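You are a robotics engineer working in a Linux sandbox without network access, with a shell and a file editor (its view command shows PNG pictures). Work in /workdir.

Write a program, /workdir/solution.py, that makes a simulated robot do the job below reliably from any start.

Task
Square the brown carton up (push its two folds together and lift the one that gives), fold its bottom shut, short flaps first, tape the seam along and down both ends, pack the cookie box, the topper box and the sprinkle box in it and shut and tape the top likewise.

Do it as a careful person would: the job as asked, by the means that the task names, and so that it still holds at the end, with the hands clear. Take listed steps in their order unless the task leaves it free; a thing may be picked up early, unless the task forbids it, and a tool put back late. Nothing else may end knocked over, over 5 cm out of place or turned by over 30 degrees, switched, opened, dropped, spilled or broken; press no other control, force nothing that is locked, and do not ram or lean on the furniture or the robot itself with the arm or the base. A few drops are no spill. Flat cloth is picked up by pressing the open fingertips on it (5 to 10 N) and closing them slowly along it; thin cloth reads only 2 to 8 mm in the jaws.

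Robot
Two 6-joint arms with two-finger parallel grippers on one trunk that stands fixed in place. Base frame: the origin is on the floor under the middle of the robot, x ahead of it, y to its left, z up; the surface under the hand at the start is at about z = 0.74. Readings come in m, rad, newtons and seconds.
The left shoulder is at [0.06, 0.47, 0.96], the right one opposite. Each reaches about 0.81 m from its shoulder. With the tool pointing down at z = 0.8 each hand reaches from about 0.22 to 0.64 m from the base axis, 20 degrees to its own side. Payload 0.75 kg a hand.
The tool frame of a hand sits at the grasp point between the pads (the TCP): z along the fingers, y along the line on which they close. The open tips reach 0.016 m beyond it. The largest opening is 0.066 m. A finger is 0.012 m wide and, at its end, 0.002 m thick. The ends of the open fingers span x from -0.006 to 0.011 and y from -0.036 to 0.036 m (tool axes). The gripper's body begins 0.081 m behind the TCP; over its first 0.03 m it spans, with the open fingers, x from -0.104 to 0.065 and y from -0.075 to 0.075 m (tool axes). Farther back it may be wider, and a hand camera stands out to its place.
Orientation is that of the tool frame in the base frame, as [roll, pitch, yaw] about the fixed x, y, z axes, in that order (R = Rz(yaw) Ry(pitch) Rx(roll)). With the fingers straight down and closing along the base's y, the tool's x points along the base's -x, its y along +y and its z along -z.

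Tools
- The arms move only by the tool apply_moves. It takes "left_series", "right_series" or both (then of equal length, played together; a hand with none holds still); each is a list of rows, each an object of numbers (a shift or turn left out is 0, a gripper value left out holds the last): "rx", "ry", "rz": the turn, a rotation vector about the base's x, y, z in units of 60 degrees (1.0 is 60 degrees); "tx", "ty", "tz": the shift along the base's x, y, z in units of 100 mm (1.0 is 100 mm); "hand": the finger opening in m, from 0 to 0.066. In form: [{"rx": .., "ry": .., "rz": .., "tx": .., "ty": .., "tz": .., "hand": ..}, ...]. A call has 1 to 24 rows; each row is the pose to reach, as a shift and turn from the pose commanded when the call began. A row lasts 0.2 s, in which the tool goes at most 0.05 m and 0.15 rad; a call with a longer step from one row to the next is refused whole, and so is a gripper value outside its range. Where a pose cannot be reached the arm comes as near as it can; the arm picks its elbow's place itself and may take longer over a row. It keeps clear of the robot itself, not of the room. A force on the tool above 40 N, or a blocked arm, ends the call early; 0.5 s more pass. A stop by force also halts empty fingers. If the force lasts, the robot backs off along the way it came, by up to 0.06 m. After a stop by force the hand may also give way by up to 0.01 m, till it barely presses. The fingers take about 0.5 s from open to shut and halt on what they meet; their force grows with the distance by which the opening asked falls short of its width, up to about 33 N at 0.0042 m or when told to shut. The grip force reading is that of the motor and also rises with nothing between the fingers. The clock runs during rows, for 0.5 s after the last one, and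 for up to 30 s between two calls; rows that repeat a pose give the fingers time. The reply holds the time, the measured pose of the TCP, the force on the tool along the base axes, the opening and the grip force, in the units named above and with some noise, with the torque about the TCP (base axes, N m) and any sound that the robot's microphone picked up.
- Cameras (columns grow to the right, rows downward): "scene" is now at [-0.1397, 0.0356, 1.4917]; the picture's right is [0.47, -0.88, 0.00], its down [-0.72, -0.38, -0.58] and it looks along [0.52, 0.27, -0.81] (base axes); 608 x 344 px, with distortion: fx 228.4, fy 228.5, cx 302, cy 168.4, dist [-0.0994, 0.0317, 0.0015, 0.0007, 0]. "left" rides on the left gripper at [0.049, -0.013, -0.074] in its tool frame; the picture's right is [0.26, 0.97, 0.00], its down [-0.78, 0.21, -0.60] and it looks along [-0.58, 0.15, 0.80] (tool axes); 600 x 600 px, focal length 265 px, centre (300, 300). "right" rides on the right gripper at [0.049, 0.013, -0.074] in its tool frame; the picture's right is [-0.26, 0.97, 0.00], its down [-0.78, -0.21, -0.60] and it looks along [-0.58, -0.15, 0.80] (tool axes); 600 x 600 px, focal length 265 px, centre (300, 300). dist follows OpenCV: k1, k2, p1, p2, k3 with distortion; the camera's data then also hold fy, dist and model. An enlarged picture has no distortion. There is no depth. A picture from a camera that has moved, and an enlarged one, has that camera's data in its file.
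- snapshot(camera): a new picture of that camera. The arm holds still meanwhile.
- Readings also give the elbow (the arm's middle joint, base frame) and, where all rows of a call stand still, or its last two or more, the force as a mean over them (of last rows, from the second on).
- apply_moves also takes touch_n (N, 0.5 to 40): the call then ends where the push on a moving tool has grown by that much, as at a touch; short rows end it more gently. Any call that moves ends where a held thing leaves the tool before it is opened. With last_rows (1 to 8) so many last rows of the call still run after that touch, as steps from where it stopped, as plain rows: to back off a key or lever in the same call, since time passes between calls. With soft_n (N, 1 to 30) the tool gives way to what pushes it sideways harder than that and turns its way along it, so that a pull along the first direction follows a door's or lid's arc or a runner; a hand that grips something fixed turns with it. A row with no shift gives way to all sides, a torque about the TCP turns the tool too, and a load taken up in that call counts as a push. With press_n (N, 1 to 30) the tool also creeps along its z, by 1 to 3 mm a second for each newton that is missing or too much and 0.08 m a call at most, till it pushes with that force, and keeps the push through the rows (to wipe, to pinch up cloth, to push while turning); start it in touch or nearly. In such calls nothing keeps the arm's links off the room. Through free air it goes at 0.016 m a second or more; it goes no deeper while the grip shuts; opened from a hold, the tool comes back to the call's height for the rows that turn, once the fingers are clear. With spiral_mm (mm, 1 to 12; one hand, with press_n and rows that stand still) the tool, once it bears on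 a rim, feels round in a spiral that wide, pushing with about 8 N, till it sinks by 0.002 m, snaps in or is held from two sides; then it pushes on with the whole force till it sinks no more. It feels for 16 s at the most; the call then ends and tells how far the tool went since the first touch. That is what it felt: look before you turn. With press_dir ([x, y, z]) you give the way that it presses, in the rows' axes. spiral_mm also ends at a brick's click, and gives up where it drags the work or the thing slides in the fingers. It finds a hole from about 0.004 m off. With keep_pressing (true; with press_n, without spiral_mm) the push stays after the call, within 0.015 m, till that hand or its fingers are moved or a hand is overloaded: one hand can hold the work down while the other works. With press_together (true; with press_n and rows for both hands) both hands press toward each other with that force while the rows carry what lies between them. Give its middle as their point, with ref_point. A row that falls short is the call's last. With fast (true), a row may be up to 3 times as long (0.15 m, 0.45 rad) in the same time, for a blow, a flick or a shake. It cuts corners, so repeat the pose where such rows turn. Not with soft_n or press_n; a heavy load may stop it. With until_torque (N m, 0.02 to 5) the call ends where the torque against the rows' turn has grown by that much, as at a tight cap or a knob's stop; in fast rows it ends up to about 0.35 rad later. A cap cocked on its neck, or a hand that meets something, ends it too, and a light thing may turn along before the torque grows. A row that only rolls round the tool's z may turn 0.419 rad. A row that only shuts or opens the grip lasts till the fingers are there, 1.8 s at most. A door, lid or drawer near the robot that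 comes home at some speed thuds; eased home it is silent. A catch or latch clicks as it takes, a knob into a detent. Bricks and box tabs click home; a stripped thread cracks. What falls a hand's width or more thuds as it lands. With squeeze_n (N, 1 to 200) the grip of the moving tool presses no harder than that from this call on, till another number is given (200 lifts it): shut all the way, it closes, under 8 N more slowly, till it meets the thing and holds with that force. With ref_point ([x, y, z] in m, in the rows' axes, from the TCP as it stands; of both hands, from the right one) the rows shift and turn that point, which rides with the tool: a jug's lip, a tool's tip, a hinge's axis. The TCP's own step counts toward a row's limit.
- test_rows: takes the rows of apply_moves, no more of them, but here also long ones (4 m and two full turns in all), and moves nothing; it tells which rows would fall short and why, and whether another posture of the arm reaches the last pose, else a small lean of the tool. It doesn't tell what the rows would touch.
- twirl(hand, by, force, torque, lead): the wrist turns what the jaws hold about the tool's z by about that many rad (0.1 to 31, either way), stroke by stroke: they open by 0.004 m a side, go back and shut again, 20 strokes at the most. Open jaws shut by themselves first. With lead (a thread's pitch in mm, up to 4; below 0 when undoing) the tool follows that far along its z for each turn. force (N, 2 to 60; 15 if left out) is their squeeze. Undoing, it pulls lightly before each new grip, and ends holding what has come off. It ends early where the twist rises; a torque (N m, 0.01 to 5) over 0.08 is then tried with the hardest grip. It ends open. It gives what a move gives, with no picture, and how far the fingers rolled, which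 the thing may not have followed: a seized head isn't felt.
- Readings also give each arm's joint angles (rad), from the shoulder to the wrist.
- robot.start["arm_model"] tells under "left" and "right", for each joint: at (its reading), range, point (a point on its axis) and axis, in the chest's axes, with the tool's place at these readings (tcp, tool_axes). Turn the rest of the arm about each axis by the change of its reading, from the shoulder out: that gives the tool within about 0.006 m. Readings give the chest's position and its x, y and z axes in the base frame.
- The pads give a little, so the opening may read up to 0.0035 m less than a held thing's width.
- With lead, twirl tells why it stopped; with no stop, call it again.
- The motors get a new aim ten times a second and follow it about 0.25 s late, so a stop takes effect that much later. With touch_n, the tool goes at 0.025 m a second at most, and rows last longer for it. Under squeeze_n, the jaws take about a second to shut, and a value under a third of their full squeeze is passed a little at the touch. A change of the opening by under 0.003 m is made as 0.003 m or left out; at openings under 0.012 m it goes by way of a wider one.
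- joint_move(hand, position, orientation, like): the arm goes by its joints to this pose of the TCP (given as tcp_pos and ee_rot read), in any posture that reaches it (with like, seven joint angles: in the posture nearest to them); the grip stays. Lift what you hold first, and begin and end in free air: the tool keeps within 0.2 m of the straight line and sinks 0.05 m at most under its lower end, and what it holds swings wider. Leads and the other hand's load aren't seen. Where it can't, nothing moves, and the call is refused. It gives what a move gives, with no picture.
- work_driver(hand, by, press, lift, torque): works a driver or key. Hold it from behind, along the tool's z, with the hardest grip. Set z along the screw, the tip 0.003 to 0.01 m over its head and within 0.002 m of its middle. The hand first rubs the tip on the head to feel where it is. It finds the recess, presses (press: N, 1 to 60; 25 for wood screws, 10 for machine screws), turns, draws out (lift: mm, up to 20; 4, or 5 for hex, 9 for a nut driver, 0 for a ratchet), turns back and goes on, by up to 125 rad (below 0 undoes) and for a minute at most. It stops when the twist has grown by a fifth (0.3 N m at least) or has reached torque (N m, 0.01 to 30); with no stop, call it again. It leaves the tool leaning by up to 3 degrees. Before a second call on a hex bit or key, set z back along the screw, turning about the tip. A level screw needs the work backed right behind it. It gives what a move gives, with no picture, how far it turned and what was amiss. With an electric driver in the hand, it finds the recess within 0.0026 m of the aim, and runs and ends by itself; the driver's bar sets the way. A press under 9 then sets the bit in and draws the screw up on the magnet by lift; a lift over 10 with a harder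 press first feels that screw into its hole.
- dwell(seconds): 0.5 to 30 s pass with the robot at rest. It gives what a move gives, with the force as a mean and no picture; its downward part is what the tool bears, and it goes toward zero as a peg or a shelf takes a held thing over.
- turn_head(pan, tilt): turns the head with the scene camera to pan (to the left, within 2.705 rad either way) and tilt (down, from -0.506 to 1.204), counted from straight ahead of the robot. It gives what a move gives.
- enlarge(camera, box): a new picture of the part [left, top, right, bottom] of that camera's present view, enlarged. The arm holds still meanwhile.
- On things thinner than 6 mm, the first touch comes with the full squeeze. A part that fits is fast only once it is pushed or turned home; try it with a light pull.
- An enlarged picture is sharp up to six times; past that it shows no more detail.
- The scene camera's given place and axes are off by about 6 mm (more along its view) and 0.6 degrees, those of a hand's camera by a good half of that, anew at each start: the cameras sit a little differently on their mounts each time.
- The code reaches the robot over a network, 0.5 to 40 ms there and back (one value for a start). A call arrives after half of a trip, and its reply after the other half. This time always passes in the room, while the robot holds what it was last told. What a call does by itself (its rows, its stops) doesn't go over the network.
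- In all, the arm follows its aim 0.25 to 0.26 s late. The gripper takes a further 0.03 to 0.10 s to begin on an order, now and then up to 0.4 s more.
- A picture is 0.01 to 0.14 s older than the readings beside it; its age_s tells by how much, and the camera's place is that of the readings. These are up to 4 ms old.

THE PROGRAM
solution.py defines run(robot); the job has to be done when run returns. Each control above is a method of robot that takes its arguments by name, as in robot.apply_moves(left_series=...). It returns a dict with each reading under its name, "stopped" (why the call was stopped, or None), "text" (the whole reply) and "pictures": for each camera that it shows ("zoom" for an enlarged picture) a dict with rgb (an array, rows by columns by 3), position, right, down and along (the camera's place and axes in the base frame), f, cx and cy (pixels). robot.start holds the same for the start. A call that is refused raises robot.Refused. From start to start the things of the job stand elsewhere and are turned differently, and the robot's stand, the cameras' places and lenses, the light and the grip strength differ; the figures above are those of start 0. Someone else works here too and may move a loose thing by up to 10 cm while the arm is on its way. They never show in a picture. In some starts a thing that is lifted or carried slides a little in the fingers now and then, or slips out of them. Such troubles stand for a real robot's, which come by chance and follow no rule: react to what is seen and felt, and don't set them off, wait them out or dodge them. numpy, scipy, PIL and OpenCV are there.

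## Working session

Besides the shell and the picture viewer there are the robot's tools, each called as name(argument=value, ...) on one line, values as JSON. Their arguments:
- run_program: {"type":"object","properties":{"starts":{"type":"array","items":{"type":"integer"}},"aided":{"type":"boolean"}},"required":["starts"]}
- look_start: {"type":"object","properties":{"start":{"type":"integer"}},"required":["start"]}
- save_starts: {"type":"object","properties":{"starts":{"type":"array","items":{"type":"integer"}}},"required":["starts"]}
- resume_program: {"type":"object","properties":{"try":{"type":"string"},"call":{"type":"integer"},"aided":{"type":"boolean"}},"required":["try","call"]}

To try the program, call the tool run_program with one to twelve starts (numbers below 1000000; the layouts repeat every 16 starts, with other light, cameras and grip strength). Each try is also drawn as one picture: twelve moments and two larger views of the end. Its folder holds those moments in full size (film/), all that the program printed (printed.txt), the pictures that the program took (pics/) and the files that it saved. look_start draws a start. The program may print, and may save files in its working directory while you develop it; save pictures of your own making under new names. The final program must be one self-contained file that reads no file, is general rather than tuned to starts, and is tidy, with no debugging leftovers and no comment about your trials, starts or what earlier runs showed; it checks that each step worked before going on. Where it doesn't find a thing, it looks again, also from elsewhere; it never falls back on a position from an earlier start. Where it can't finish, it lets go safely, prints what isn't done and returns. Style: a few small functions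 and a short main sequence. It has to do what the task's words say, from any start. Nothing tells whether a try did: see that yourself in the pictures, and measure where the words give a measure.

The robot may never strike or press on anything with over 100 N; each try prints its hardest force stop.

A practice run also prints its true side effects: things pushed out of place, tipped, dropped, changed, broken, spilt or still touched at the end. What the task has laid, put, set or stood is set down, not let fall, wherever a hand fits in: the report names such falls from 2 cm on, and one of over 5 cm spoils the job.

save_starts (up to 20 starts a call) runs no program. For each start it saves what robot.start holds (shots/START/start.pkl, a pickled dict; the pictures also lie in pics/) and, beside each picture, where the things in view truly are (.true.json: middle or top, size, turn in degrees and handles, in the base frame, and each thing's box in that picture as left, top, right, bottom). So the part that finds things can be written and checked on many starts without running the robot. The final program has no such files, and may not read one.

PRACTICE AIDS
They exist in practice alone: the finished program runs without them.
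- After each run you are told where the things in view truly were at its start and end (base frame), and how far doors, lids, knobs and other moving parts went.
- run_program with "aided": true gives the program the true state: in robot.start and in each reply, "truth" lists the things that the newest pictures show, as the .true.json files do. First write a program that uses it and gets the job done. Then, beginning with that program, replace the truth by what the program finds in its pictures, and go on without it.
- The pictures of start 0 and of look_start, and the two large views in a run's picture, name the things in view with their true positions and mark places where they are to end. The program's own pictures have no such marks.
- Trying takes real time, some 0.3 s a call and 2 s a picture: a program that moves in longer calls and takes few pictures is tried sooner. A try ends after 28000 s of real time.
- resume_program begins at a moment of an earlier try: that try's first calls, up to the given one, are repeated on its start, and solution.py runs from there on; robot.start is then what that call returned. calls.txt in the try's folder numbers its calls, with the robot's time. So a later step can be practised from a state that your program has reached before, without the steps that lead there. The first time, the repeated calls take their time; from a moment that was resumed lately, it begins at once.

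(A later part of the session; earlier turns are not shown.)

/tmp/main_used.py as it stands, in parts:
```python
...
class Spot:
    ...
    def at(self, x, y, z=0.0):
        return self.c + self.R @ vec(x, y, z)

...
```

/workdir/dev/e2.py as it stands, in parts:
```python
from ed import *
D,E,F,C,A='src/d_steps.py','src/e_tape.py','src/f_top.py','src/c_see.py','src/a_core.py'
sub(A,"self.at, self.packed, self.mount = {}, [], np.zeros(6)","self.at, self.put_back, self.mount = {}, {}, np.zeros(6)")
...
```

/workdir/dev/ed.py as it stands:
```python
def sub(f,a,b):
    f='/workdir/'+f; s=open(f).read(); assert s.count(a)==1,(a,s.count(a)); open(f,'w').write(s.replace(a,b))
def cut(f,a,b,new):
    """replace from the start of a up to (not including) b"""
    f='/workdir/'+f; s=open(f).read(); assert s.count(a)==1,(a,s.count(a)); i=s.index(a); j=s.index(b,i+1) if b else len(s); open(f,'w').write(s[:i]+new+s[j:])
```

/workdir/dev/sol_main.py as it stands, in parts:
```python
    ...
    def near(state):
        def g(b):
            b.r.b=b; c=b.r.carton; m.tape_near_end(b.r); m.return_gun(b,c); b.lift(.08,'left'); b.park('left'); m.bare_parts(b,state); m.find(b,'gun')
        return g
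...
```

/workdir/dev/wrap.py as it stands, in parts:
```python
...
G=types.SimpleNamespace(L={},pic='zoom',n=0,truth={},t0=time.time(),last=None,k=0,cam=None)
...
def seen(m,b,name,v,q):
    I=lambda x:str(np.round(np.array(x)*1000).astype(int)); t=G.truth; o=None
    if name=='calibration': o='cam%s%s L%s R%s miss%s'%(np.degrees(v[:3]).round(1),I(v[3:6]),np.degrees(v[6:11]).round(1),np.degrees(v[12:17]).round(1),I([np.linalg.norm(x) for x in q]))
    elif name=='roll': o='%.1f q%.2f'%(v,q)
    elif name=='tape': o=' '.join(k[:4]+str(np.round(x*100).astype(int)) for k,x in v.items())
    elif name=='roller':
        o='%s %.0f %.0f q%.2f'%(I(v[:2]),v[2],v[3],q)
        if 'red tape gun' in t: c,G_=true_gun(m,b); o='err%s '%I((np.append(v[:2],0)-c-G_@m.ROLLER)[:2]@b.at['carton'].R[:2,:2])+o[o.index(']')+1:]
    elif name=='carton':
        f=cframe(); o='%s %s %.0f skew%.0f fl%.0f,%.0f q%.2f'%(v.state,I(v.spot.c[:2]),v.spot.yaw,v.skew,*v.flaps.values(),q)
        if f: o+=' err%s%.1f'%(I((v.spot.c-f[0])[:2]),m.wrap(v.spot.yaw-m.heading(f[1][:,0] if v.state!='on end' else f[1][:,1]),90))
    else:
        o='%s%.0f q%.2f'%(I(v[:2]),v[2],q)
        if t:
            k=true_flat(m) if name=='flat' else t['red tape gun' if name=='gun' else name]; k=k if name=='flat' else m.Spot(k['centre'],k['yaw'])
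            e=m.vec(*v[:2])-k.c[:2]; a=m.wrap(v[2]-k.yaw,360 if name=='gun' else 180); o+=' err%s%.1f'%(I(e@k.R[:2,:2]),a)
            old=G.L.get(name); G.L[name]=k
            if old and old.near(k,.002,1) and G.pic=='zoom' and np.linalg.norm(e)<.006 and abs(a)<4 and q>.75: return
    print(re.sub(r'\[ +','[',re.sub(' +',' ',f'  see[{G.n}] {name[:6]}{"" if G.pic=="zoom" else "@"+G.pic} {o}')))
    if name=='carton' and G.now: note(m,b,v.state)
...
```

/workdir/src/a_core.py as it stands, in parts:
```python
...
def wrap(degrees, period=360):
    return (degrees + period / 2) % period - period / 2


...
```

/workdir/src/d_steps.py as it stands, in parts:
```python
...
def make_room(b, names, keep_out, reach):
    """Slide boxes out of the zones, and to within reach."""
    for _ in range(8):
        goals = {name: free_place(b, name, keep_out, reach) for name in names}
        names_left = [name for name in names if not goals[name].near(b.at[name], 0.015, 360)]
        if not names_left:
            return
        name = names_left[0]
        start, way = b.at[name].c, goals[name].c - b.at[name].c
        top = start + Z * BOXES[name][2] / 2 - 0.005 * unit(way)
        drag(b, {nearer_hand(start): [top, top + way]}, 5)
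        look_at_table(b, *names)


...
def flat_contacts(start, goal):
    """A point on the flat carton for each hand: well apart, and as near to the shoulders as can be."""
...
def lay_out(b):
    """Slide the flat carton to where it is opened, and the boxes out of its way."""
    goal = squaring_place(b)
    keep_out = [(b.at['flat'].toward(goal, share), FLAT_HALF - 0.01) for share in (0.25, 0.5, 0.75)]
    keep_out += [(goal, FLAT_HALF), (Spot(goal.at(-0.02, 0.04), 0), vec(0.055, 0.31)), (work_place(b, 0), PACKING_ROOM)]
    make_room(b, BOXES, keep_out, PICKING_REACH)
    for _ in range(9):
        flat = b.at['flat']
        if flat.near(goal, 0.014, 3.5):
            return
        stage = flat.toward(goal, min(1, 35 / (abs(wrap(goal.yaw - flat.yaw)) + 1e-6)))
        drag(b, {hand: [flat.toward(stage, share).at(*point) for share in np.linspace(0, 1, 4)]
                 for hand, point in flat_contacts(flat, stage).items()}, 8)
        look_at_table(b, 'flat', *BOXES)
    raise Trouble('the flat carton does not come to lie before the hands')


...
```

run_program(starts=[0,3,4,9], aided=true)

```text
start 0: the program ran to its end; ended at 88 s after 55 calls; force stops 0; side effects: none; picture: runs/059_start0/film.png
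truly, at the start (base frame, m): brown carton middle [0.351, 0.137, 0.742], turned -71.0 degrees; cookie box middle [0.591, 0.167, 0.759], turned 154.0 degrees; brown carton inside top [0.312, 0.124, 0.818], turned -71.0 degrees; topper box middle [0.59, 0.387, 0.757], turned -179.0 degrees; sprinkle box middle [0.588, -0.134, 0.758], turned 13.0 degrees; brown carton back bottom flap middle [0.319, -0.033, 0.751], turned to 0.0 degrees (shut 90.0, open 0.0); brown carton back wall middle [0.4, -0.005, 0.751], turned to 178.0 degrees (shut 90.0, open 0.0); brown carton left top flap middle [0.418, 0.197, 0.748], turned to 0.0 degrees (shut 90.0, open 0.0); brown carton left wall middle [0.34, 0.17, 0.748], turned to 2.0 degrees (shut 90.0, open 0.0); brown carton front bottom flap middle [0.27, 0.109, 0.742], turned to 0.0 degrees (shut 90.0, open 0.0); brown carton left bottom flap middle [0.262, 0.144, 0.748], turned to 0.0 degrees (shut 90.0, open 0.0); brown carton front top flap middle [0.433, 0.165, 0.742], turned to 0.0 degrees (shut 90.0, open 0.0); brown carton back top flap middle [0.482, 0.024, 0.751], turned to 0.0 degrees (shut 90.0, open 0.0); red tape gun middle [0.468, -0.303, 0.769], turned 20.0 degrees
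truly, at the end (base frame, m): brown carton middle [0.415, 0.154, 0.742], turned -95.0 degrees; cookie box middle [0.538, 0.307, 0.759], turned 165.0 degrees; brown carton inside top [0.373, 0.158, 0.818], turned -95.0 degrees; topper box middle [0.59, 0.387, 0.757], turned -179.0 degrees; sprinkle box middle [0.541, -0.161, 0.758], turned 12.0 degrees; brown carton left bottom flap middle [0.343, 0.271, 0.819], turned to 0.0 degrees (shut 90.0, open 0.0); brown carton back bottom flap middle [0.329, 0.158, 0.895], turned to 0.5 degrees (shut 90.0, open 0.0); brown carton left wall middle [0.425, 0.263, 0.819], turned to 88.3 degrees (shut 90.0, open 0.0); small dropper bottle middle [0.308, -0.529, 0.773], turned -115.0 degrees; brown carton back wall middle [0.415, 0.15, 0.895], turned to 91.7 degrees (shut 90.0, open 0.0); small dropper bottle middle [0.348, -0.571, 0.773], turned -90.0 degrees; brown carton left top flap middle [0.507, 0.254, 0.819], turned to 1.4 degrees (shut 90.0, open 0.0); small dropper bottle middle [0.308, -0.613, 0.773], turned -65.0 degrees; red tape gun middle [0.468, -0.303, 0.769], turned 20.0 degrees; brown carton back top flap middle [0.5, 0.142, 0.896], turned to -0.6 degrees (shut 90.0, open 0.0); small dropper bottle middle [0.348, -0.655, 0.773], turned -115.0 degrees
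truly, parts that move: brown carton back bottom flap turns from 90 (shut) to 0 (open) degrees: 0 at the start, 0 to 0.6 on the way, 0.5 at the end; brown carton back wall turns from 90 (shut) to 0 (open) degrees: 178 at the start, 45 to 178 on the way, 91.7 at the end; brown carton left top flap turns from 90 (shut) to 0 (open) degrees: 0 at the start, 0 to 3.2 on the way, 1.4 at the end; brown carton left wall turns from 90 (shut) to 0 (open) degrees: 2 at the start, 2 to 135 on the way, 88.3 at the end; brown carton front bottom flap turns from 90 (shut) to 0 (open) degrees: 0 at the start, 0 to 0.9 on the way, 0.9 at the end; brown carton left bottom flap turns from 90 (shut) to 0 (open) degrees: 0 at the start, 0 to 0 on the way, 0 at the end; brown carton front top flap turns from 90 (shut) to 0 (open) degrees: 0 at the start, 0 to 0.8 on the way, 0.8 at the end; brown carton back top flap turns from 90 (shut) to 0 (open) degrees: 0 at the start, -0.7 to 0 on the way, -0.6 at the end
stop before stand call 55 rt 200

start 3: the program ran to its end; ended at 112 s after 72 calls; force stops 0; side effects: none; picture: runs/059_start3/film.png
truly, at the start (base frame, m): brown carton middle [0.387, 0.044, 0.742], turned -95.0 degrees; cookie box middle [0.31, 0.327, 0.759], turned -99.0 degrees; brown carton inside top [0.345, 0.048, 0.818], turned -95.0 degrees; topper box middle [0.507, 0.229, 0.757], turned 64.0 degrees; sprinkle box middle [0.57, -0.108, 0.758], turned 128.0 degrees; brown carton back bottom flap middle [0.288, -0.098, 0.751], turned to 0.0 degrees (shut 90.0, open 0.0); brown carton back wall middle [0.374, -0.105, 0.751], turned to 178.0 degrees (shut 90.0, open 0.0); brown carton front bottom flap middle [0.301, 0.052, 0.742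], turned to 0.0 degrees (shut 90.0, open 0.0); brown carton left bottom flap middle [0.308, 0.086, 0.748], turned to 0.0 degrees (shut 90.0, open 0.0); brown carton left wall middle [0.39, 0.079, 0.748], turned to 2.0 degrees (shut 90.0, open 0.0); brown carton back top flap middle [0.46, -0.113, 0.751], turned to 0.0 degrees (shut 90.0, open 0.0); brown carton front top flap middle [0.473, 0.037, 0.742], turned to 0.0 degrees (shut 90.0, open 0.0); brown carton left top flap middle [0.473, 0.072, 0.748], turned to 0.0 degrees (shut 90.0, open 0.0); red tape gun middle [0.42, -0.284, 0.769], turned -1.0 degrees; carton leaflet middle [0.74, 0.124, 0.873], turned -91.0 degrees
truly, at the end (base frame, m): brown carton middle [0.413, 0.153, 0.742], turned -90.0 degrees; cookie box middle [0.279, 0.348, 0.759], turned -97.0 degrees; brown carton inside top [0.371, 0.153, 0.818], turned -90.0 degrees; topper box middle [0.565, 0.322, 0.757], turned 60.0 degrees; sprinkle box middle [0.561, -0.191, 0.758], turned 116.0 degrees; brown carton left bottom flap middle [0.33, 0.246, 0.817], turned to 1.3 degrees (shut 90.0, open 0.0); brown carton left wall middle [0.413, 0.247, 0.817], turned to 76.2 degrees (shut 90.0, open 0.0); small dropper bottle middle [0.308, -0.529, 0.773], turned -115.0 degrees; brown carton back bottom flap middle [0.326, 0.117, 0.891], turned to -0.1 degrees (shut 90.0, open 0.0); small dropper bottle middle [0.348, -0.571, 0.773], turned -90.0 degrees; brown carton left top flap middle [0.495, 0.246, 0.817], turned to 1.3 degrees (shut 90.0, open 0.0); red tape gun middle [0.42, -0.284, 0.769], turned -1.0 degrees; brown carton back wall middle [0.413, 0.117, 0.891], turned to 103.8 degrees (shut 90.0, open 0.0); small dropper bottle middle [0.308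, -0.613, 0.773], turned -65.0 degrees; brown carton back top flap middle [0.499, 0.117, 0.891], turned to -0.0 degrees (shut 90.0, open 0.0); small dropper bottle middle [0.348, -0.655, 0.773], turned -115.0 degrees
truly, parts that move: brown carton back bottom flap turns from 90 (shut) to 0 (open) degrees: 0 at the start, -0.1 to 0.6 on the way, -0.1 at the end; brown carton back wall turns from 90 (shut) to 0 (open) degrees: 178 at the start, 45 to 178 on the way, 103.8 at the end; brown carton front bottom flap turns from 90 (shut) to 0 (open) degrees: 0 at the start, 0 to 0.3 on the way, 0.3 at the end; brown carton left bottom flap turns from 90 (shut) to 0 (open) degrees: 0 at the start, 0 to 2.5 on the way, 1.3 at the end; brown carton left wall turns from 90 (shut) to 0 (open) degrees: 2 at the start, 2 to 135 on the way, 76.2 at the end; brown carton back top flap turns from 90 (shut) to 0 (open) degrees: 0 at the start, 0 to 0 on the way, -0 at the end; brown carton front top flap turns from 90 (shut) to 0 (open) degrees: 0 at the start, 0 to 0.3 on the way, 0.2 at the end; brown carton left top flap turns from 90 (shut) to 0 (open) degrees: 0 at the start, 0 to 2.3 on the way, 1.3 at the end
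stop before stand call 72 rt 253

start 4: the program ran to its end; ended at 95 s after 61 calls; force stops 0; side effects: none; picture: runs/059_start4/film.png
truly, at the start (base frame, m): brown carton middle [0.365, 0.117, 0.742], turned -62.0 degrees; cookie box middle [0.338, 0.438, 0.759], turned -24.0 degrees; brown carton inside top [0.328, 0.097, 0.818], turned -62.0 degrees; topper box middle [0.596, 0.213, 0.757], turned -17.0 degrees; sprinkle box middle [0.576, -0.162, 0.758], turned 57.0 degrees; brown carton back bottom flap middle [0.36, -0.056, 0.751], turned to 0.0 degrees (shut 90.0, open 0.0); brown carton back wall middle [0.436, -0.015, 0.751], turned to 178.0 degrees (shut 90.0, open 0.0); brown carton front bottom flap middle [0.289, 0.076, 0.742], turned to 0.0 degrees (shut 90.0, open 0.0); brown carton left bottom flap middle [0.276, 0.109, 0.748], turned to 0.0 degrees (shut 90.0, open 0.0); brown carton back top flap middle [0.512, 0.026, 0.751], turned to 0.0 degrees (shut 90.0, open 0.0); brown carton left wall middle [0.348, 0.148, 0.748], turned to 2.0 degrees (shut 90.0, open 0.0); brown carton left top flap middle [0.421, 0.187, 0.748], turned to 0.0 degrees (shut 90.0, open 0.0); brown carton front top flap middle [0.441, 0.158, 0.742], turned to 0.0 degrees (shut 90.0, open 0.0); red tape gun middle [0.43, -0.326, 0.769], turned 14.0 degrees
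truly, at the end (base frame, m): brown carton middle [0.42, 0.159, 0.742], turned -91.0 degrees; cookie box middle [0.34, 0.478, 0.759], turned -24.0 degrees; brown carton inside top [0.378, 0.161, 0.818], turned -91.0 degrees; topper box middle [0.522, 0.313, 0.757], turned -3.0 degrees; sprinkle box middle [0.548, -0.17, 0.758], turned 56.0 degrees; brown carton left bottom flap middle [0.34, 0.271, 0.819], turned to 0.0 degrees (shut 90.0, open 0.0); brown carton left wall middle [0.423, 0.269, 0.819], turned to 88.2 degrees (shut 90.0, open 0.0); brown carton back bottom flap middle [0.334, 0.157, 0.895], turned to 0.4 degrees (shut 90.0, open 0.0); small dropper bottle middle [0.308, -0.529, 0.773], turned -115.0 degrees; brown carton back wall middle [0.42, 0.155, 0.895], turned to 91.8 degrees (shut 90.0, open 0.0); red tape gun middle [0.43, -0.326, 0.769], turned 14.0 degrees; small dropper bottle middle [0.348, -0.571, 0.773], turned -90.0 degrees; brown carton left top flap middle [0.505, 0.266, 0.819], turned to 1.3 degrees (shut 90.0, open 0.0); small dropper bottle middle [0.308, -0.613, 0.773], turned -65.0 degrees; brown carton back top flap middle [0.506, 0.153, 0.895], turned to -0.2 degrees (shut 90.0, open 0.0); small dropper bottle middle [0.348, -0.655, 0.773], turned -115.0 degrees
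truly, parts that move: brown carton back bottom flap turns from 90 (shut) to 0 (open) degrees: 0 at the start, 0 to 0.6 on the way, 0.4 at the end; brown carton back wall turns from 90 (shut) to 0 (open) degrees: 178 at the start, 45 to 178 on the way, 91.8 at the end; brown carton front bottom flap turns from 90 (shut) to 0 (open) degrees: 0 at the start, 0 to 0.3 on the way, 0.3 at the end; brown carton left bottom flap turns from 90 (shut) to 0 (open) degrees: 0 at the start, 0 to 0 on the way, 0 at the end; brown carton back top flap turns from 90 (shut) to 0 (open) degrees: 0 at the start, -0.2 to 0 on the way, -0.2 at the end; brown carton left wall turns from 90 (shut) to 0 (open) degrees: 2 at the start, 2 to 135 on the way, 88.2 at the end; brown carton left top flap turns from 90 (shut) to 0 (open) degrees: 0 at the start, 0 to 2.5 on the way, 1.3 at the end; brown carton front top flap turns from 90 (shut) to 0 (open) degrees: 0 at the start, 0 to 0.5 on the way, 0.5 at the end
stop before stand call 61 rt 224

start 9: the program ran to its end; ended at 85 s after 55 calls; force stops 0; side effects: none; picture: runs/059_start9/film.png
truly, at the start (base frame, m): brown carton middle [0.403, 0.156, 0.742], turned -79.0 degrees; cookie box middle [0.357, 0.359, 0.759], turned -105.0 degrees; brown carton inside top [0.362, 0.148, 0.818], turned -79.0 degrees; topper box middle [0.617, 0.263, 0.757], turned 78.0 degrees; sprinkle box middle [0.537, -0.158, 0.758], turned 6.0 degrees; brown carton back bottom flap middle [0.347, -0.008, 0.751], turned to 0.0 degrees (shut 90.0, open 0.0); brown carton back wall middle [0.432, 0.009, 0.751], turned to 178.0 degrees (shut 90.0, open 0.0); brown carton front bottom flap middle [0.319, 0.139, 0.742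], turned to 0.0 degrees (shut 90.0, open 0.0); brown carton left bottom flap middle [0.316, 0.175, 0.748], turned to 0.0 degrees (shut 90.0, open 0.0); brown carton left wall middle [0.397, 0.19, 0.748], turned to 2.0 degrees (shut 90.0, open 0.0); brown carton back top flap middle [0.517, 0.025, 0.751], turned to 0.0 degrees (shut 90.0, open 0.0); brown carton front top flap middle [0.488, 0.172, 0.742], turned to 0.0 degrees (shut 90.0, open 0.0); brown carton left top flap middle [0.477, 0.206, 0.748], turned to 0.0 degrees (shut 90.0, open 0.0); red tape gun middle [0.456, -0.324, 0.769], turned 4.0 degrees
truly, at the end (base frame, m): brown carton middle [0.429, 0.172, 0.742], turned -92.0 degrees; cookie box middle [0.307, 0.427, 0.759], turned -105.0 degrees; brown carton inside top [0.387, 0.173, 0.818], turned -92.0 degrees; topper box middle [0.588, 0.262, 0.757], turned 79.0 degrees; sprinkle box middle [0.537, -0.158, 0.758], turned 6.0 degrees; brown carton left bottom flap middle [0.349, 0.284, 0.819], turned to -0.0 degrees (shut 90.0, open 0.0); brown carton back bottom flap middle [0.342, 0.17, 0.895], turned to 0.5 degrees (shut 90.0, open 0.0); brown carton left wall middle [0.432, 0.281, 0.819], turned to 88.2 degrees (shut 90.0, open 0.0); small dropper bottle middle [0.358, -0.529, 0.773], turned -115.0 degrees; brown carton back wall middle [0.429, 0.167, 0.895], turned to 91.8 degrees (shut 90.0, open 0.0); brown carton left top flap middle [0.514, 0.279, 0.819], turned to -0.0 degrees (shut 90.0, open 0.0); red tape gun middle [0.456, -0.324, 0.769], turned 4.0 degrees; small dropper bottle middle [0.398, -0.571, 0.773], turned -90.0 degrees; small dropper bottle middle [0.358, -0.613, 0.773], turned -65.0 degrees; brown carton back top flap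 middle [0.515, 0.165, 0.895], turned to 0.0 degrees (shut 90.0, open 0.0); brown carton front bottom flap middle [0.342, 0.174, 0.742], turned to 0.4 degrees (shut 90.0, open 0.0)
truly, parts that move: brown carton back bottom flap turns from 90 (shut) to 0 (open) degrees: 0 at the start, 0 to 0.6 on the way, 0.5 at the end; brown carton back wall turns from 90 (shut) to 0 (open) degrees: 178 at the start, 45 to 178 on the way, 91.8 at the end; brown carton front bottom flap turns from 90 (shut) to 0 (open) degrees: 0 at the start, 0 to 0.4 on the way, 0.4 at the end; brown carton left bottom flap turns from 90 (shut) to 0 (open) degrees: 0 at the start, 0 to 0 on the way, -0 at the end; brown carton left wall turns from 90 (shut) to 0 (open) degrees: 2 at the start, 2 to 135 on the way, 88.2 at the end; brown carton back top flap turns from 90 (shut) to 0 (open) degrees: 0 at the start, 0 to 0 on the way, 0 at the end; brown carton front top flap turns from 90 (shut) to 0 (open) degrees: 0 at the start, 0 to 0.8 on the way, 0.7 at the end; brown carton left top flap turns from 90 (shut) to 0 (open) degrees: 0 at the start, 0 to 0 on the way, -0 at the end
stop before stand call 55 rt 192
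```

```bash
cd /workdir; for s in 0 3; do echo "--- $s"; grep -v "^\[" runs/059_start$s/log.txt | cut -c1-150; done; for s in 4 9; do echo "--- $s"; grep  "calib\|roll\|Trou" runs/059_start$s/log.txt | cut -c1-150; done
```

```text
--- 0
== survey call 0 t=0 rt=0
 see[15] calibr cam[0. 0.1 0.1][-6 6 -3] L[1.1 0.2 -0.5 -1.7 -0.4] R[-0.4 -0.2 -0.1 1. 1.9] miss[27 1 1 1 0 0 2 1 1 0 0 1]
 see[17] gun [466 -302]19 q0.87 err[-2 2]-1.5
 see[17] flat [376 66]20 q0.98 err[0 0]0.7
 see[17] cookie [595 167]154 q0.94 err[-4 -1]-0.2
 see[17] topper [597 389]3 q0.85 err[-8 -2]2.2
 see[17] sprink [588 -137]10 q0.81 err[-1 -3]-3.1
 see[19] roll@left -0.5 q0.97
 see[20] roll@right -3.9 q0.97
== open call 21 t=27 rt=58
 see[22] topper [597 389]3 q0.85 err[-8 -2]2.2
 see[28] cookie [733 219]191 q0.00 err[-211 -30]36.7
 see[28] topper [597 389]3 q0.85 err[-8 -2]2.2
 see[34] topper [597 389]3 q0.85 err[-8 -1]2.4
 see[34] sprink [542 -164]9 q0.83 err[1 -3]-3.2
 see[40] flat [416 60]-1 q0.98 err[2 0]-0.3
 see[40] topper [597 389]3 q0.85 err[-8 -1]2.4
stop before stand call 55
--- 3
== survey call 0 t=0 rt=0
 see[15] calibr cam[0.1 1.4 -0.2][6 3 -2] L[-0.3 0.1 -0.7 0.5 2.7] R[1.4 0.2 -0.4 -1.2 -0.4] miss[1 1 2 2 0 0 1 0 0 2 1 1]
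 see[17] gun [421 -278]-0 q0.88 err[1 6]0.5
 see[17] flat [380 -29]175 q0.94 err[0 2]0.2
 see[17] cookie [307 333]79 q0.93 err[-5 -4]-1.7
 see[17] topper [507 235]61 q0.81 err[6 3]-2.6
 see[17] sprink [573 -104]130 q0.81 err[1 -4]1.7
 see[19] roll@left 1.0 q0.99
 see[20] roll@right -3.2 q0.96
== open call 21 t=27 rt=56
 see[22] cookie [307 333]79 q0.93 err[-5 -4]-1.7
 see[22] topper [507 235]61 q0.82 err[6 3]-2.6
 see[28] cookie [276 341]81 q0.95 err[-5 -5]-0.1
 see[28] topper [507 235]61 q0.81 err[6 3]-2.6
 see[34] cookie [276 341]81 q0.95 err[-5 -5]-0.1
 see[34] topper [553 294]60 q0.80 err[7 2]-3.9
 see[40] cookie [276 341]81 q0.94 err[-4 -5]-0.1
 see[40] topper [554 293]63 q0.80 err[7 1]-0.7
 see[40] sprink [426 -167]125 q0.00 err[98 81]-3.1
 see[40] sprink [551 -191]-46 q0.82 err[2 -3]5.6
 see[46] flat [419 64]1 q0.98 err[-1 3]0.2
 see[46] cookie [276 341]81 q0.94 err[-4 -5]-0.1
 see[46] topper [554 297]62 q0.82 err[5 2]-2.3
 see[46] sprink [564 -187]-65 q0.80 err[2 -4]-0.9
Trouble: the carton did not open
 see[57] flat [421 66]1 q0.98 err[0 4]0.3
 see[57] cookie [276 341]81 q0.95 err[-5 -5]-0.1
 see[57] topper [557 305]64 q0.81 err[6 2]-1.1
stop before stand call 72
--- 4
 see[15] calibr cam[-0.1 -0.4 -0.4][1 0 1] L[-0.3 0.1 -0.1 2.8 0.1] R[-1.2 -0.2 0.1 3.8 2. ] miss[1 1 1 1 1 0 1 1 0 0 0 1]
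 see[19] roll@left -0.9 q0.99
 see[20] roll@right 1.2 q0.99
--- 9
 see[15] calibr cam[0.2 0.2 -0.1][2 2 -13] L[0.2 0.3 -0.4 1.4 1.4] R[0.4 0.2 -0.3 -0.4 2.2] miss[0 1 1 2 0 0 0 0 1 1 0 1]
 see[19] roll@left -2.9 q0.99
 see[20] roll@right 1.3 q1.00
```

```bash
cd /workdir/dev && python - <<'EOF'
from ed import *
D='src/d_steps.py'
sub(D,"""top + way]}, 5)
""","""top + way]}, 5)
        b.at[name] = goals[name]
""")
sub(D,"""flat_contacts(flat, stage).items()}, 8)
""","""flat_contacts(flat, stage).items()}, 8)
        b.at['flat'] = stage
""")
sub('dev/wrap.py',"if old and old.near(k,.002,1) and G.pic=='zoom' and np.linalg.norm(e)<.006 and abs(a)<4 and q>.75: return","if old and old.near(k,.002,1) and G.pic=='zoom' and np.linalg.norm(e)<.01 and abs(a)<5 and q>.75: return")
EOF
cd ..; cp dev/sol_main.py solution.py
```

```text
(no output)
```

run_program(starts=[16,19,20,21,22,25], aided=true)

```text
start 16: the program ran to its end; ended at 442 s after 261 calls; force stops 0; side effects: order carton right top is still touched; order carton back top is still touched; picture: runs/060_start16/film.png
truly, at the start (base frame, m): brown carton middle [0.351, 0.137, 0.742], turned -71.0 degrees; cookie box middle [0.591, 0.167, 0.759], turned 154.0 degrees; brown carton inside top [0.312, 0.124, 0.818], turned -71.0 degrees; topper box middle [0.59, 0.387, 0.757], turned -179.0 degrees; sprinkle box middle [0.588, -0.134, 0.758], turned 13.0 degrees; brown carton back bottom flap middle [0.319, -0.033, 0.751], turned to 0.0 degrees (shut 90.0, open 0.0); brown carton back wall middle [0.4, -0.005, 0.751], turned to 178.0 degrees (shut 90.0, open 0.0); brown carton left wall middle [0.34, 0.17, 0.748], turned to 2.0 degrees (shut 90.0, open 0.0); brown carton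 left top flap middle [0.418, 0.197, 0.748], turned to 0.0 degrees (shut 90.0, open 0.0); brown carton left bottom flap middle [0.262, 0.144, 0.748], turned to 0.0 degrees (shut 90.0, open 0.0); brown carton front bottom flap middle [0.27, 0.109, 0.742], turned to 0.0 degrees (shut 90.0, open 0.0); brown carton front top flap middle [0.433, 0.165, 0.742], turned to 0.0 degrees (shut 90.0, open 0.0); brown carton back top flap middle [0.482, 0.024, 0.751], turned to 0.0 degrees (shut 90.0, open 0.0); red tape gun middle [0.468, -0.303, 0.769], turned 20.0 degrees
truly, at the end (base frame, m): brown carton middle [0.344, -0.07, 0.79], turned 152.0 degrees; cookie box middle [0.335, 0.024, 0.766], turned 62.0 degrees; brown carton inside top [0.38, -0.002, 0.748], turned 152.0 degrees; topper box middle [0.399, -0.01, 0.763], turned 61.0 degrees; sprinkle box middle [0.344, 0.009, 0.803], turned 63.0 degrees; brown carton right top flap middle [0.316, 0.029, 0.828], turned to 98.7 degrees (shut 90.0, open 0.0); brown carton right wall middle [0.283, 0.048, 0.79], turned to 92.1 degrees (shut 90.0, open 0.0); brown carton back wall middle [0.421, 0.063, 0.79], turned to 87.9 degrees (shut 90.0, open 0.0); brown carton back top flap middle [0.435, 0.091, 0.86], turned to -54.6 degrees (shut 90.0, open 0.0); brown carton right bottom flap middle [0.316, 0.029, 0.745], turned to 89.8 degrees (shut 90.0, open 0.0); brown carton front top flap middle [0.331, -0.095, 0.864], turned to -48.0 degrees (shut 90.0, open 0.0); brown carton back bottom flap middle [0.403, 0.029, 0.742], turned to 90.1 degrees (shut 90.0, open 0.0); brown carton front bottom flap middle [0.362, -0.037, 0.742], turned to 90.1 degrees (shut 90.0, open 0.0); brown carton left top flap middle [0.448, -0.036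, 0.834], turned to 90.2 degrees (shut 90.0, open 0.0); brown carton left bottom flap middle [0.448, -0.036, 0.745], turned to 89.8 degrees (shut 90.0, open 0.0); brown carton left wall middle [0.482, -0.055, 0.79], turned to 92.1 degrees (shut 90.0, open 0.0)
truly, parts that move: brown carton back bottom flap turns from 90 (shut) to 0 (open) degrees: 0 at the start, -1.5 to 90.5 on the way, 90.1 at the end; brown carton back wall turns from 90 (shut) to 0 (open) degrees: 178 at the start, 45 to 178 on the way, 87.9 at the end; brown carton left wall turns from 90 (shut) to 0 (open) degrees: 2 at the start, 2 to 135 on the way, 92.1 at the end; brown carton left top flap turns from 90 (shut) to 0 (open) degrees: 0 at the start, 0 to 149.7 on the way, 90.2 at the end; brown carton left bottom flap turns from 90 (shut) to 0 (open) degrees: 0 at the start, -1.6 to 155.6 on the way, 89.8 at the end; brown carton front bottom flap turns from 90 (shut) to 0 (open) degrees: 0 at the start, -1.4 to 90.5 on the way, 90.1 at the end; brown carton front top flap turns from 90 (shut) to 0 (open) degrees: 0 at the start, -90.3 to 3 on the way, -48 at the end; brown carton back top flap turns from 90 (shut) to 0 (open) degrees: 0 at the start, -93.1 to 1.1 on the way, -54.6 at the end
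  !! 260 None {'right hand out of reach, approached as far as the arm can': "row 7 (row 7: the arm can't take that pose from this posture; short by 0.028 m and 0.052 rad)
FAILED shut_top Trouble('right hand out of reach, approached as far as the arm can') ['shut_top:1391', 'fold_long_flap:1016', 'go:258', 'move:251'] rt 1225

start 19: the program ran to its end; ended at 213 s after 134 calls; force stops 0; side effects: order carton back bottom is still touched; order carton front bottom is still touched; tape gun is still touched; tape gun does not stay where it was left; picture: runs/060_start19/film.png
truly, at the start (base frame, m): brown carton middle [0.387, 0.044, 0.742], turned -95.0 degrees; cookie box middle [0.31, 0.327, 0.759], turned -99.0 degrees; brown carton inside top [0.345, 0.048, 0.818], turned -95.0 degrees; topper box middle [0.507, 0.229, 0.757], turned 64.0 degrees; sprinkle box middle [0.57, -0.108, 0.758], turned 128.0 degrees; brown carton back bottom flap middle [0.288, -0.098, 0.751], turned to 0.0 degrees (shut 90.0, open 0.0); brown carton back wall middle [0.374, -0.105, 0.751], turned to 178.0 degrees (shut 90.0, open 0.0); brown carton front bottom flap middle [0.301, 0.052, 0.742], turned to 0.0 degrees (shut 90.0, open 0.0); brown carton left bottom flap middle [0.308, 0.086, 0.748], turned to 0.0 degrees (shut 90.0, open 0.0); brown carton left wall middle [0.39, 0.079, 0.748], turned to 2.0 degrees (shut 90.0, open 0.0); brown carton back top flap middle [0.46, -0.113, 0.751], turned to 0.0 degrees (shut 90.0, open 0.0); brown carton left top flap middle [0.473, 0.072, 0.748], turned to 0.0 degrees (shut 90.0, open 0.0); brown carton front top flap middle [0.473, 0.036, 0.742], turned to 0.0 degrees (shut 90.0, open 0.0); red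 tape gun middle [0.42, -0.284, 0.769], turned -1.0 degrees; carton leaflet middle [0.74, 0.124, 0.873], turned -91.0 degrees
truly, at the end (base frame, m): brown carton middle [0.344, -0.059, 0.864], turned -28.0 degrees; cookie box middle [0.291, 0.347, 0.759], turned -97.0 degrees; brown carton inside top [0.38, 0.009, 0.906], turned -28.0 degrees; topper box middle [0.569, 0.326, 0.757], turned 60.0 degrees; sprinkle box middle [0.559, -0.192, 0.758], turned 120.0 degrees; brown carton left bottom flap middle [0.315, 0.044, 0.906], turned to 93.6 degrees (shut 90.0, open 0.0); red tape gun middle [0.522, -0.083, 1.047], turned -40.0 degrees; brown carton left wall middle [0.281, 0.062, 0.864], turned to 90.4 degrees (shut 90.0, open 0.0); brown carton back bottom flap middle [0.397, 0.044, 0.912], turned to 90.1 degrees (shut 90.0, open 0.0); brown carton front bottom flap middle [0.362, -0.025, 0.912], turned to 90.5 degrees (shut 90.0, open 0.0); brown carton back wall middle [0.415, 0.078, 0.864], turned to 89.6 degrees (shut 90.0, open 0.0); brown carton right bottom flap middle [0.445, -0.025, 0.906], turned to 94.1 degrees (shut 90.0, open 0.0); brown carton left top flap middle [0.282, 0.061, 0.781], turned to 1.2 degrees (shut 90.0, open 0.0); brown carton back top flap middle [0.415, 0.077, 0.778], turned to 0.6 degrees (shut 90.0, open 0.0); brown carton front top flap middle [0.345, -0.058, 0.778], turned to 0.5 degrees (shut 90.0, open 0.0); brown carton right wall middle [0.479, -0.043, 0.864], turned to 90.4 degrees (shut 90.0, open 0.0)
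truly, parts that move: brown carton back bottom flap turns from 90 (shut) to 0 (open) degrees: 0 at the start, 0 to 90.5 on the way, 90.1 at the end; brown carton back wall turns from 90 (shut) to 0 (open) degrees: 178 at the start, 45 to 178 on the way, 89.6 at the end; brown carton front bottom flap turns from 90 (shut) to 0 (open) degrees: 0 at the start, -0.6 to 90.5 on the way, 90.5 at the end; brown carton left bottom flap turns from 90 (shut) to 0 (open) degrees: 0 at the start, -1.2 to 155.1 on the way, 93.6 at the end; brown carton left wall turns from 90 (shut) to 0 (open) degrees: 2 at the start, 2 to 135 on the way, 90.4 at the end; brown carton back top flap turns from 90 (shut) to 0 (open) degrees: 0 at the start, -0.9 to 1.3 on the way, 0.6 at the end; brown carton left top flap turns from 90 (shut) to 0 (open) degrees: 0 at the start, 0 to 2.1 on the way, 1.2 at the end; brown carton front top flap turns from 90 (shut) to 0 (open) degrees: 0 at the start, 0 to 6 on the way, 0.5 at the end
FAILED along Trouble('the roller has left the face of the carton') ['along:14', 'tape_along:1203', 'roll:1171'] rt 537

start 20: the program ran to its end; ended at 217 s after 136 calls; force stops 0; side effects: order carton back bottom is still touched; order carton front bottom is still touched; tape gun is still touched; tape gun does not stay where it was left; picture: runs/060_start20/film.png
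truly, at the start (base frame, m): brown carton middle [0.365, 0.117, 0.742], turned -62.0 degrees; cookie box middle [0.338, 0.437, 0.759], turned -24.0 degrees; brown carton inside top [0.328, 0.097, 0.818], turned -62.0 degrees; topper box middle [0.596, 0.212, 0.757], turned -17.0 degrees; sprinkle box middle [0.576, -0.162, 0.758], turned 56.0 degrees; brown carton back bottom flap middle [0.36, -0.056, 0.751], turned to 0.0 degrees (shut 90.0, open 0.0); brown carton back wall middle [0.436, -0.015, 0.751], turned to 178.0 degrees (shut 90.0, open 0.0); brown carton front bottom flap middle [0.289, 0.076, 0.742], turned to 0.0 degrees (shut 90.0, open 0.0); brown carton left bottom flap middle [0.276, 0.109, 0.748], turned to 0.0 degrees (shut 90.0, open 0.0); brown carton back top flap middle [0.512, 0.026, 0.751], turned to 0.0 degrees (shut 90.0, open 0.0); brown carton left wall middle [0.349, 0.148, 0.748], turned to 2.0 degrees (shut 90.0, open 0.0); brown carton left top flap middle [0.421, 0.187, 0.748], turned to 0.0 degrees (shut 90.0, open 0.0); brown carton front top flap middle [0.441, 0.158, 0.742], turned to 0.0 degrees (shut 90.0, open 0.0); red tape gun middle [0.43, -0.326, 0.769], turned 14.0 degrees
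truly, at the end (base frame, m): brown carton middle [0.336, -0.052, 0.864], turned -28.0 degrees; cookie box middle [0.339, 0.472, 0.759], turned -24.0 degrees; topper box middle [0.519, 0.315, 0.757], turned -4.0 degrees; sprinkle box middle [0.557, -0.179, 0.758], turned 56.0 degrees; brown carton left bottom flap middle [0.307, 0.051, 0.906], turned to 93.5 degrees (shut 90.0, open 0.0); red tape gun middle [0.519, -0.067, 1.046], turned -69.0 degrees; brown carton left wall middle [0.273, 0.069, 0.864], turned to 90.4 degrees (shut 90.0, open 0.0); brown carton back bottom flap middle [0.389, 0.051, 0.912], turned to 90.3 degrees (shut 90.0, open 0.0); brown carton front bottom flap middle [0.354, -0.018, 0.912], turned to 90.5 degrees (shut 90.0, open 0.0); brown carton back wall middle [0.407, 0.084, 0.864], turned to 89.6 degrees (shut 90.0, open 0.0); brown carton right bottom flap middle [0.436, -0.019, 0.906], turned to 93.4 degrees (shut 90.0, open 0.0); brown carton left top flap middle [0.274, 0.068, 0.781], turned to 1.2 degrees (shut 90.0, open 0.0); brown carton back top flap middle [0.407, 0.084, 0.778], turned to 0.2 degrees (shut 90.0, open 0.0); brown carton front top flap middle [0.336, -0.051, 0.778], turned to 0.8 degrees (shut 90.0, open 0.0); brown carton right wall middle [0.47, -0.036, 0.864], turned to 90.4 degrees (shut 90.0, open 0.0); carton leaflet middle [0.783, 0.039, 0.873], turned -89.0 degrees
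truly, parts that move: brown carton back bottom flap turns from 90 (shut) to 0 (open) degrees: 0 at the start, 0 to 90.5 on the way, 90.3 at the end; brown carton back wall turns from 90 (shut) to 0 (open) degrees: 178 at the start, 45 to 178 on the way, 89.6 at the end; brown carton front bottom flap turns from 90 (shut) to 0 (open) degrees: 0 at the start, -1.2 to 90.5 on the way, 90.5 at the end; brown carton left bottom flap turns from 90 (shut) to 0 (open) degrees: 0 at the start, -2.1 to 155.1 on the way, 93.5 at the end; brown carton back top flap turns from 90 (shut) to 0 (open) degrees: 0 at the start, -1.1 to 1.2 on the way, 0.2 at the end; brown carton left wall turns from 90 (shut) to 0 (open) degrees: 2 at the start, 2 to 135 on the way, 90.4 at the end; brown carton left top flap turns from 90 (shut) to 0 (open) degrees: 0 at the start, 0 to 2.3 on the way, 1.2 at the end; brown carton front top flap turns from 90 (shut) to 0 (open) degrees: 0 at the start, -0.3 to 3.4 on the way, 0.8 at the end
FAILED along Trouble('the roller has left the face of the carton') ['along:14', 'tape_along:1203', 'roll:1171'] rt 577

start 21: the program ran to its end; ended at 215 s after 135 calls; force stops 0; side effects: order carton back bottom is still touched; order carton front bottom is still touched; tape gun is still touched; tape gun does not stay where it was left; picture: runs/060_start21/film.png
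truly, at the start (base frame, m): brown carton middle [0.426, 0.137, 0.742], turned -83.0 degrees; cookie box middle [0.296, 0.398, 0.759], turned -134.0 degrees; brown carton inside top [0.384, 0.132, 0.818], turned -83.0 degrees; topper box middle [0.541, 0.36, 0.757], turned -118.0 degrees; sprinkle box middle [0.625, -0.099, 0.758], turned 102.0 degrees; brown carton back bottom flap middle [0.359, -0.023, 0.751], turned to 0.0 degrees (shut 90.0, open 0.0); brown carton front bottom flap middle [0.34, 0.126, 0.742], turned to 0.0 degrees (shut 90.0, open 0.0); brown carton left bottom flap middle [0.34, 0.162, 0.748], turned to 0.0 degrees (shut 90.0, open 0.0); brown carton back wall middle [0.444, -0.012, 0.751], turned to 178.0 degrees (shut 90.0, open 0.0); brown carton left wall middle [0.422, 0.172, 0.748], turned to 2.0 degrees (shut 90.0, open 0.0); brown carton left top flap middle [0.504, 0.182, 0.748], turned to 0.0 degrees (shut 90.0, open 0.0); brown carton back top flap middle [0.53, -0.002, 0.751], turned to 0.0 degrees (shut 90.0, open 0.0); brown carton front top flap middle [0.512, 0.147, 0.742], turned to 0.0 degrees (shut 90.0, open 0.0); red tape gun middle [0.463, -0.32, 0.769], turned 2.0 degrees
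truly, at the end (base frame, m): brown carton middle [0.329, -0.048, 0.864], turned -29.0 degrees; cookie box middle [0.307, 0.448, 0.759], turned -134.0 degrees; topper box middle [0.541, 0.36, 0.757], turned -118.0 degrees; sprinkle box middle [0.539, -0.176, 0.758], turned 104.0 degrees; brown carton left bottom flap middle [0.301, 0.056, 0.906], turned to 93.5 degrees (shut 90.0, open 0.0); red tape gun middle [0.507, -0.073, 1.049], turned -62.0 degrees; brown carton left wall middle [0.268, 0.074, 0.864], turned to 91.1 degrees (shut 90.0, open 0.0); brown carton back bottom flap middle [0.383, 0.054, 0.912], turned to 89.7 degrees (shut 90.0, open 0.0); brown carton front bottom flap middle [0.348, -0.015, 0.912], turned to 90.0 degrees (shut 90.0, open 0.0); brown carton back wall middle [0.402, 0.088, 0.864], turned to 88.9 degrees (shut 90.0, open 0.0); brown carton left top flap middle [0.268, 0.074, 0.781], turned to -0.0 degrees (shut 90.0, open 0.0); brown carton right bottom flap middle [0.429, -0.017, 0.906], turned to 93.5 degrees (shut 90.0, open 0.0); brown carton front top flap middle [0.33, -0.048, 0.778], turned to 0.1 degrees (shut 90.0, open 0.0); brown carton back top flap middle [0.401, 0.087, 0.778], turned to 0.8 degrees (shut 90.0, open 0.0); brown carton right wall middle [0.463, -0.035, 0.864], turned to 91.1 degrees (shut 90.0, open 0.0); carton leaflet middle [0.783, 0.055, 0.873], turned -91.0 degrees
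truly, parts that move: brown carton back bottom flap turns from 90 (shut) to 0 (open) degrees: 0 at the start, 0 to 90.5 on the way, 89.7 at the end; brown carton front bottom flap turns from 90 (shut) to 0 (open) degrees: 0 at the start, -1.5 to 90.5 on the way, 90 at the end; brown carton left bottom flap turns from 90 (shut) to 0 (open) degrees: 0 at the start, -1.1 to 155 on the way, 93.5 at the end; brown carton back wall turns from 90 (shut) to 0 (open) degrees: 178 at the start, 45 to 178 on the way, 88.9 at the end; brown carton left wall turns from 90 (shut) to 0 (open) degrees: 2 at the start, 2 to 135 on the way, 91.1 at the end; brown carton left top flap turns from 90 (shut) to 0 (open) degrees: 0 at the start, 0 to 0 on the way, -0 at the end; brown carton back top flap turns from 90 (shut) to 0 (open) degrees: 0 at the start, -1 to 1.6 on the way, 0.8 at the end; brown carton front top flap turns from 90 (shut) to 0 (open) degrees: 0 at the start, -2 to 2.6 on the way, 0.1 at the end
  !! 31 None {'right hand out of reach, approached as far as the arm can': "row 9 (row 9: the arm can't take that pose from this posture; short by 0.007 m and 0.017 rad)"
FAILED along Trouble('the roller has left the face of the carton') ['along:14', 'tape_along:1203', 'roll:1171'] rt 548

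start 22: the program ran to its end; ended at 304 s after 183 calls; force stops 0; side effects: order carton back bottom is still touched; order carton front bottom is still touched; tape gun is still touched; tape gun does not stay where it was left; picture: runs/060_start22/film.png
truly, at the start (base frame, m): cookie box middle [0.72, 0.322, 0.759], turned -143.0 degrees; brown carton inside top [0.422, 0.075, 0.818], turned -98.0 degrees; topper box middle [0.686, 0.15, 0.757], turned 50.0 degrees; sprinkle box middle [0.633, -0.189, 0.758], turned 139.0 degrees; brown carton left bottom flap middle [0.387, 0.115, 0.748], turned to 0.0 degrees (shut 90.0, open 0.0); brown carton front bottom flap middle [0.378, 0.081, 0.742], turned to 0.0 degrees (shut 90.0, open 0.0); brown carton left wall middle [0.468, 0.104, 0.748], turned to 2.0 degrees (shut 90.0, open 0.0); brown carton back bottom flap middle [0.358, -0.067, 0.751], turned to 0.0 degrees (shut 90.0, open 0.0); brown carton back wall middle [0.443, -0.079, 0.751], turned to 178.0 degrees (shut 90.0, open 0.0); brown carton left top flap middle [0.55, 0.093, 0.748], turned to 0.0 degrees (shut 90.0, open 0.0); brown carton front top flap middle [0.549, 0.058, 0.742], turned to 0.0 degrees (shut 90.0, open 0.0); brown carton back top flap middle [0.529, -0.091, 0.751], turned to 0.0 degrees (shut 90.0, open 0.0); red tape gun middle [0.532, -0.335, 0.769], turned 8.0 degrees
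truly, at the end (base frame, m): brown carton middle [0.366, -0.058, 0.864], turned -24.0 degrees; cookie box middle [0.616, 0.411, 0.759], turned -144.0 degrees; brown carton inside top [0.397, 0.012, 0.906], turned -24.0 degrees; topper box middle [0.687, 0.149, 0.757], turned 50.0 degrees; sprinkle box middle [0.633, -0.189, 0.758], turned 139.0 degrees; brown carton left bottom flap middle [0.33, 0.043, 0.906], turned to 93.6 degrees (shut 90.0, open 0.0); brown carton left wall middle [0.295, 0.058, 0.864], turned to 90.1 degrees (shut 90.0, open 0.0); red tape gun middle [0.553, -0.058, 1.048], turned -92.0 degrees; brown carton back bottom flap middle [0.413, 0.047, 0.912], turned to 90.5 degrees (shut 90.0, open 0.0); brown carton front bottom flap middle [0.381, -0.023, 0.912], turned to 90.0 degrees (shut 90.0, open 0.0); brown carton back wall middle [0.429, 0.082, 0.864], turned to 89.9 degrees (shut 90.0, open 0.0); brown carton right bottom flap middle [0.464, -0.019, 0.907], turned to 93.3 degrees (shut 90.0, open 0.0); brown carton left top flap middle [0.296, 0.058, 0.781], turned to -0.0 degrees (shut 90.0, open 0.0); brown carton back top flap middle [0.429, 0.082, 0.778], turned to -0.5 degrees (shut 90.0, open 0.0); brown carton front top flap middle [0.366, -0.058, 0.778], turned to 0.9 degrees (shut 90.0, open 0.0); brown carton right wall middle [0.499, -0.034, 0.865], turned to 90.1 degrees (shut 90.0, open 0.0)
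truly, parts that move: brown carton left bottom flap turns from 90 (shut) to 0 (open) degrees: 0 at the start, -1.4 to 154.9 on the way, 93.6 at the end; brown carton front bottom flap turns from 90 (shut) to 0 (open) degrees: 0 at the start, -0.9 to 90.5 on the way, 90 at the end; brown carton left wall turns from 90 (shut) to 0 (open) degrees: 2 at the start, 2 to 135 on the way, 90.1 at the end; brown carton back bottom flap turns from 90 (shut) to 0 (open) degrees: 0 at the start, 0 to 90.5 on the way, 90.5 at the end; brown carton back wall turns from 90 (shut) to 0 (open) degrees: 178 at the start, 45 to 178 on the way, 89.9 at the end; brown carton left top flap turns from 90 (shut) to 0 (open) degrees: 0 at the start, 0 to 0 on the way, -0 at the end; brown carton front top flap turns from 90 (shut) to 0 (open) degrees: 0 at the start, -0.4 to 4.9 on the way, 0.9 at the end; brown carton back top flap turns from 90 (shut) to 0 (open) degrees: 0 at the start, -3.1 to 0.7 on the way, -0.5 at the end
  !! 55 None {'left hand out of reach, approached as far as the arm can': "row 6 (row 6: the arm can't take that pose from this posture; short by 0.004 m and 0.0 rad)"}
  !! 61 None {'left hand out of reach, approached as far as the arm can': "row 6 (row 6: the arm can't take that pose from this posture; short by 0.004 m and 0.0 rad)"}
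  !! 67 None {'left hand out of reach, approached as far as the arm can': "row 6 (row 6: the arm can't take that pose from this posture; short by 0.004 m and 0.0 rad)"}
FAILED along Trouble('the roller has left the face of the carton') ['along:14', 'tape_along:1203', 'roll:1171'] rt 767

start 25: the program ran to its end; ended at 229 s after 134 calls; force stops 0; side effects: order carton back bottom is still touched; order carton front bottom is still touched; picture: runs/060_start25/film.png
truly, at the start (base frame, m): brown carton middle [0.403, 0.156, 0.742], turned -79.0 degrees; cookie box middle [0.357, 0.359, 0.759], turned -105.0 degrees; brown carton inside top [0.362, 0.148, 0.818], turned -79.0 degrees; topper box middle [0.617, 0.263, 0.757], turned 78.0 degrees; sprinkle box middle [0.537, -0.159, 0.758], turned 6.0 degrees; brown carton back bottom flap middle [0.347, -0.008, 0.751], turned to 0.0 degrees (shut 90.0, open 0.0); brown carton left wall middle [0.397, 0.19, 0.748], turned to 2.0 degrees (shut 90.0, open 0.0); brown carton back wall middle [0.432, 0.009, 0.751], turned to 178.0 degrees (shut 90.0, open 0.0); brown carton left bottom flap middle [0.316, 0.174, 0.748], turned to 0.0 degrees (shut 90.0, open 0.0); brown carton left top flap middle [0.478, 0.206, 0.748], turned to 0.0 degrees (shut 90.0, open 0.0); brown carton front bottom flap middle [0.319, 0.139, 0.742], turned to 0.0 degrees (shut 90.0, open 0.0); brown carton front top flap middle [0.488, 0.172, 0.742], turned to 0.0 degrees (shut 90.0, open 0.0); brown carton back top flap middle [0.517, 0.025, 0.751], turned to 0.0 degrees (shut 90.0, open 0.0); red tape gun middle [0.456, -0.324, 0.769], turned 4.0 degrees
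truly, at the end (base frame, m): brown carton middle [0.347, -0.062, 0.864], turned -27.0 degrees; cookie box middle [0.309, 0.435, 0.759], turned -104.0 degrees; topper box middle [0.589, 0.261, 0.757], turned 79.0 degrees; sprinkle box middle [0.537, -0.159, 0.758], turned 6.0 degrees; brown carton left bottom flap middle [0.314, 0.043, 0.906], turned to 93.5 degrees (shut 90.0, open 0.0); brown carton left wall middle [0.279, 0.059, 0.864], turned to 92.3 degrees (shut 90.0, open 0.0); brown carton back bottom flap middle [0.393, 0.044, 0.912], turned to 90.4 degrees (shut 90.0, open 0.0); brown carton front bottom flap middle [0.364, -0.027, 0.912], turned to 89.9 degrees (shut 90.0, open 0.0); brown carton back wall middle [0.411, 0.078, 0.864], turned to 87.7 degrees (shut 90.0, open 0.0); brown carton left top flap middle [0.279, 0.059, 0.781], turned to -0.0 degrees (shut 90.0, open 0.0); brown carton right bottom flap middle [0.444, -0.026, 0.906], turned to 93.5 degrees (shut 90.0, open 0.0); brown carton back top flap middle [0.411, 0.079, 0.778], turned to -0.2 degrees (shut 90.0, open 0.0); brown carton front top flap middle [0.347, -0.061, 0.778], turned to 0.9 degrees (shut 90.0, open 0.0); brown carton right top flap middle [0.479, -0.042, 0.782], turned to -0.0 degrees (shut 90.0, open 0.0); small dropper bottle middle [0.358, -0.529, 0.773], turned -115.0 degrees; red tape gun middle [0.457, -0.337, 0.769], turned 7.0 degrees
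truly, parts that move: brown carton back bottom flap turns from 90 (shut) to 0 (open) degrees: 0 at the start, 0 to 90.5 on the way, 90.4 at the end; brown carton left wall turns from 90 (shut) to 0 (open) degrees: 2 at the start, 2 to 135 on the way, 92.3 at the end; brown carton back wall turns from 90 (shut) to 0 (open) degrees: 178 at the start, 45 to 178 on the way, 87.7 at the end; brown carton left bottom flap turns from 90 (shut) to 0 (open) degrees: 0 at the start, -1.3 to 154.9 on the way, 93.5 at the end; brown carton left top flap turns from 90 (shut) to 0 (open) degrees: 0 at the start, 0 to 0 on the way, -0 at the end; brown carton front bottom flap turns from 90 (shut) to 0 (open) degrees: 0 at the start, -0.1 to 90.5 on the way, 89.9 at the end; brown carton front top flap turns from 90 (shut) to 0 (open) degrees: 0 at the start, -0.2 to 3.8 on the way, 0.9 at the end; brown carton back top flap turns from 90 (shut) to 0 (open) degrees: 0 at the start, -2 to 1 on the way, -0.2 at the end
FAILED gun Trouble('the handle of the gun does not come between the fingers') ['g:11', 'fetch_gun:1101'] rt 536
```

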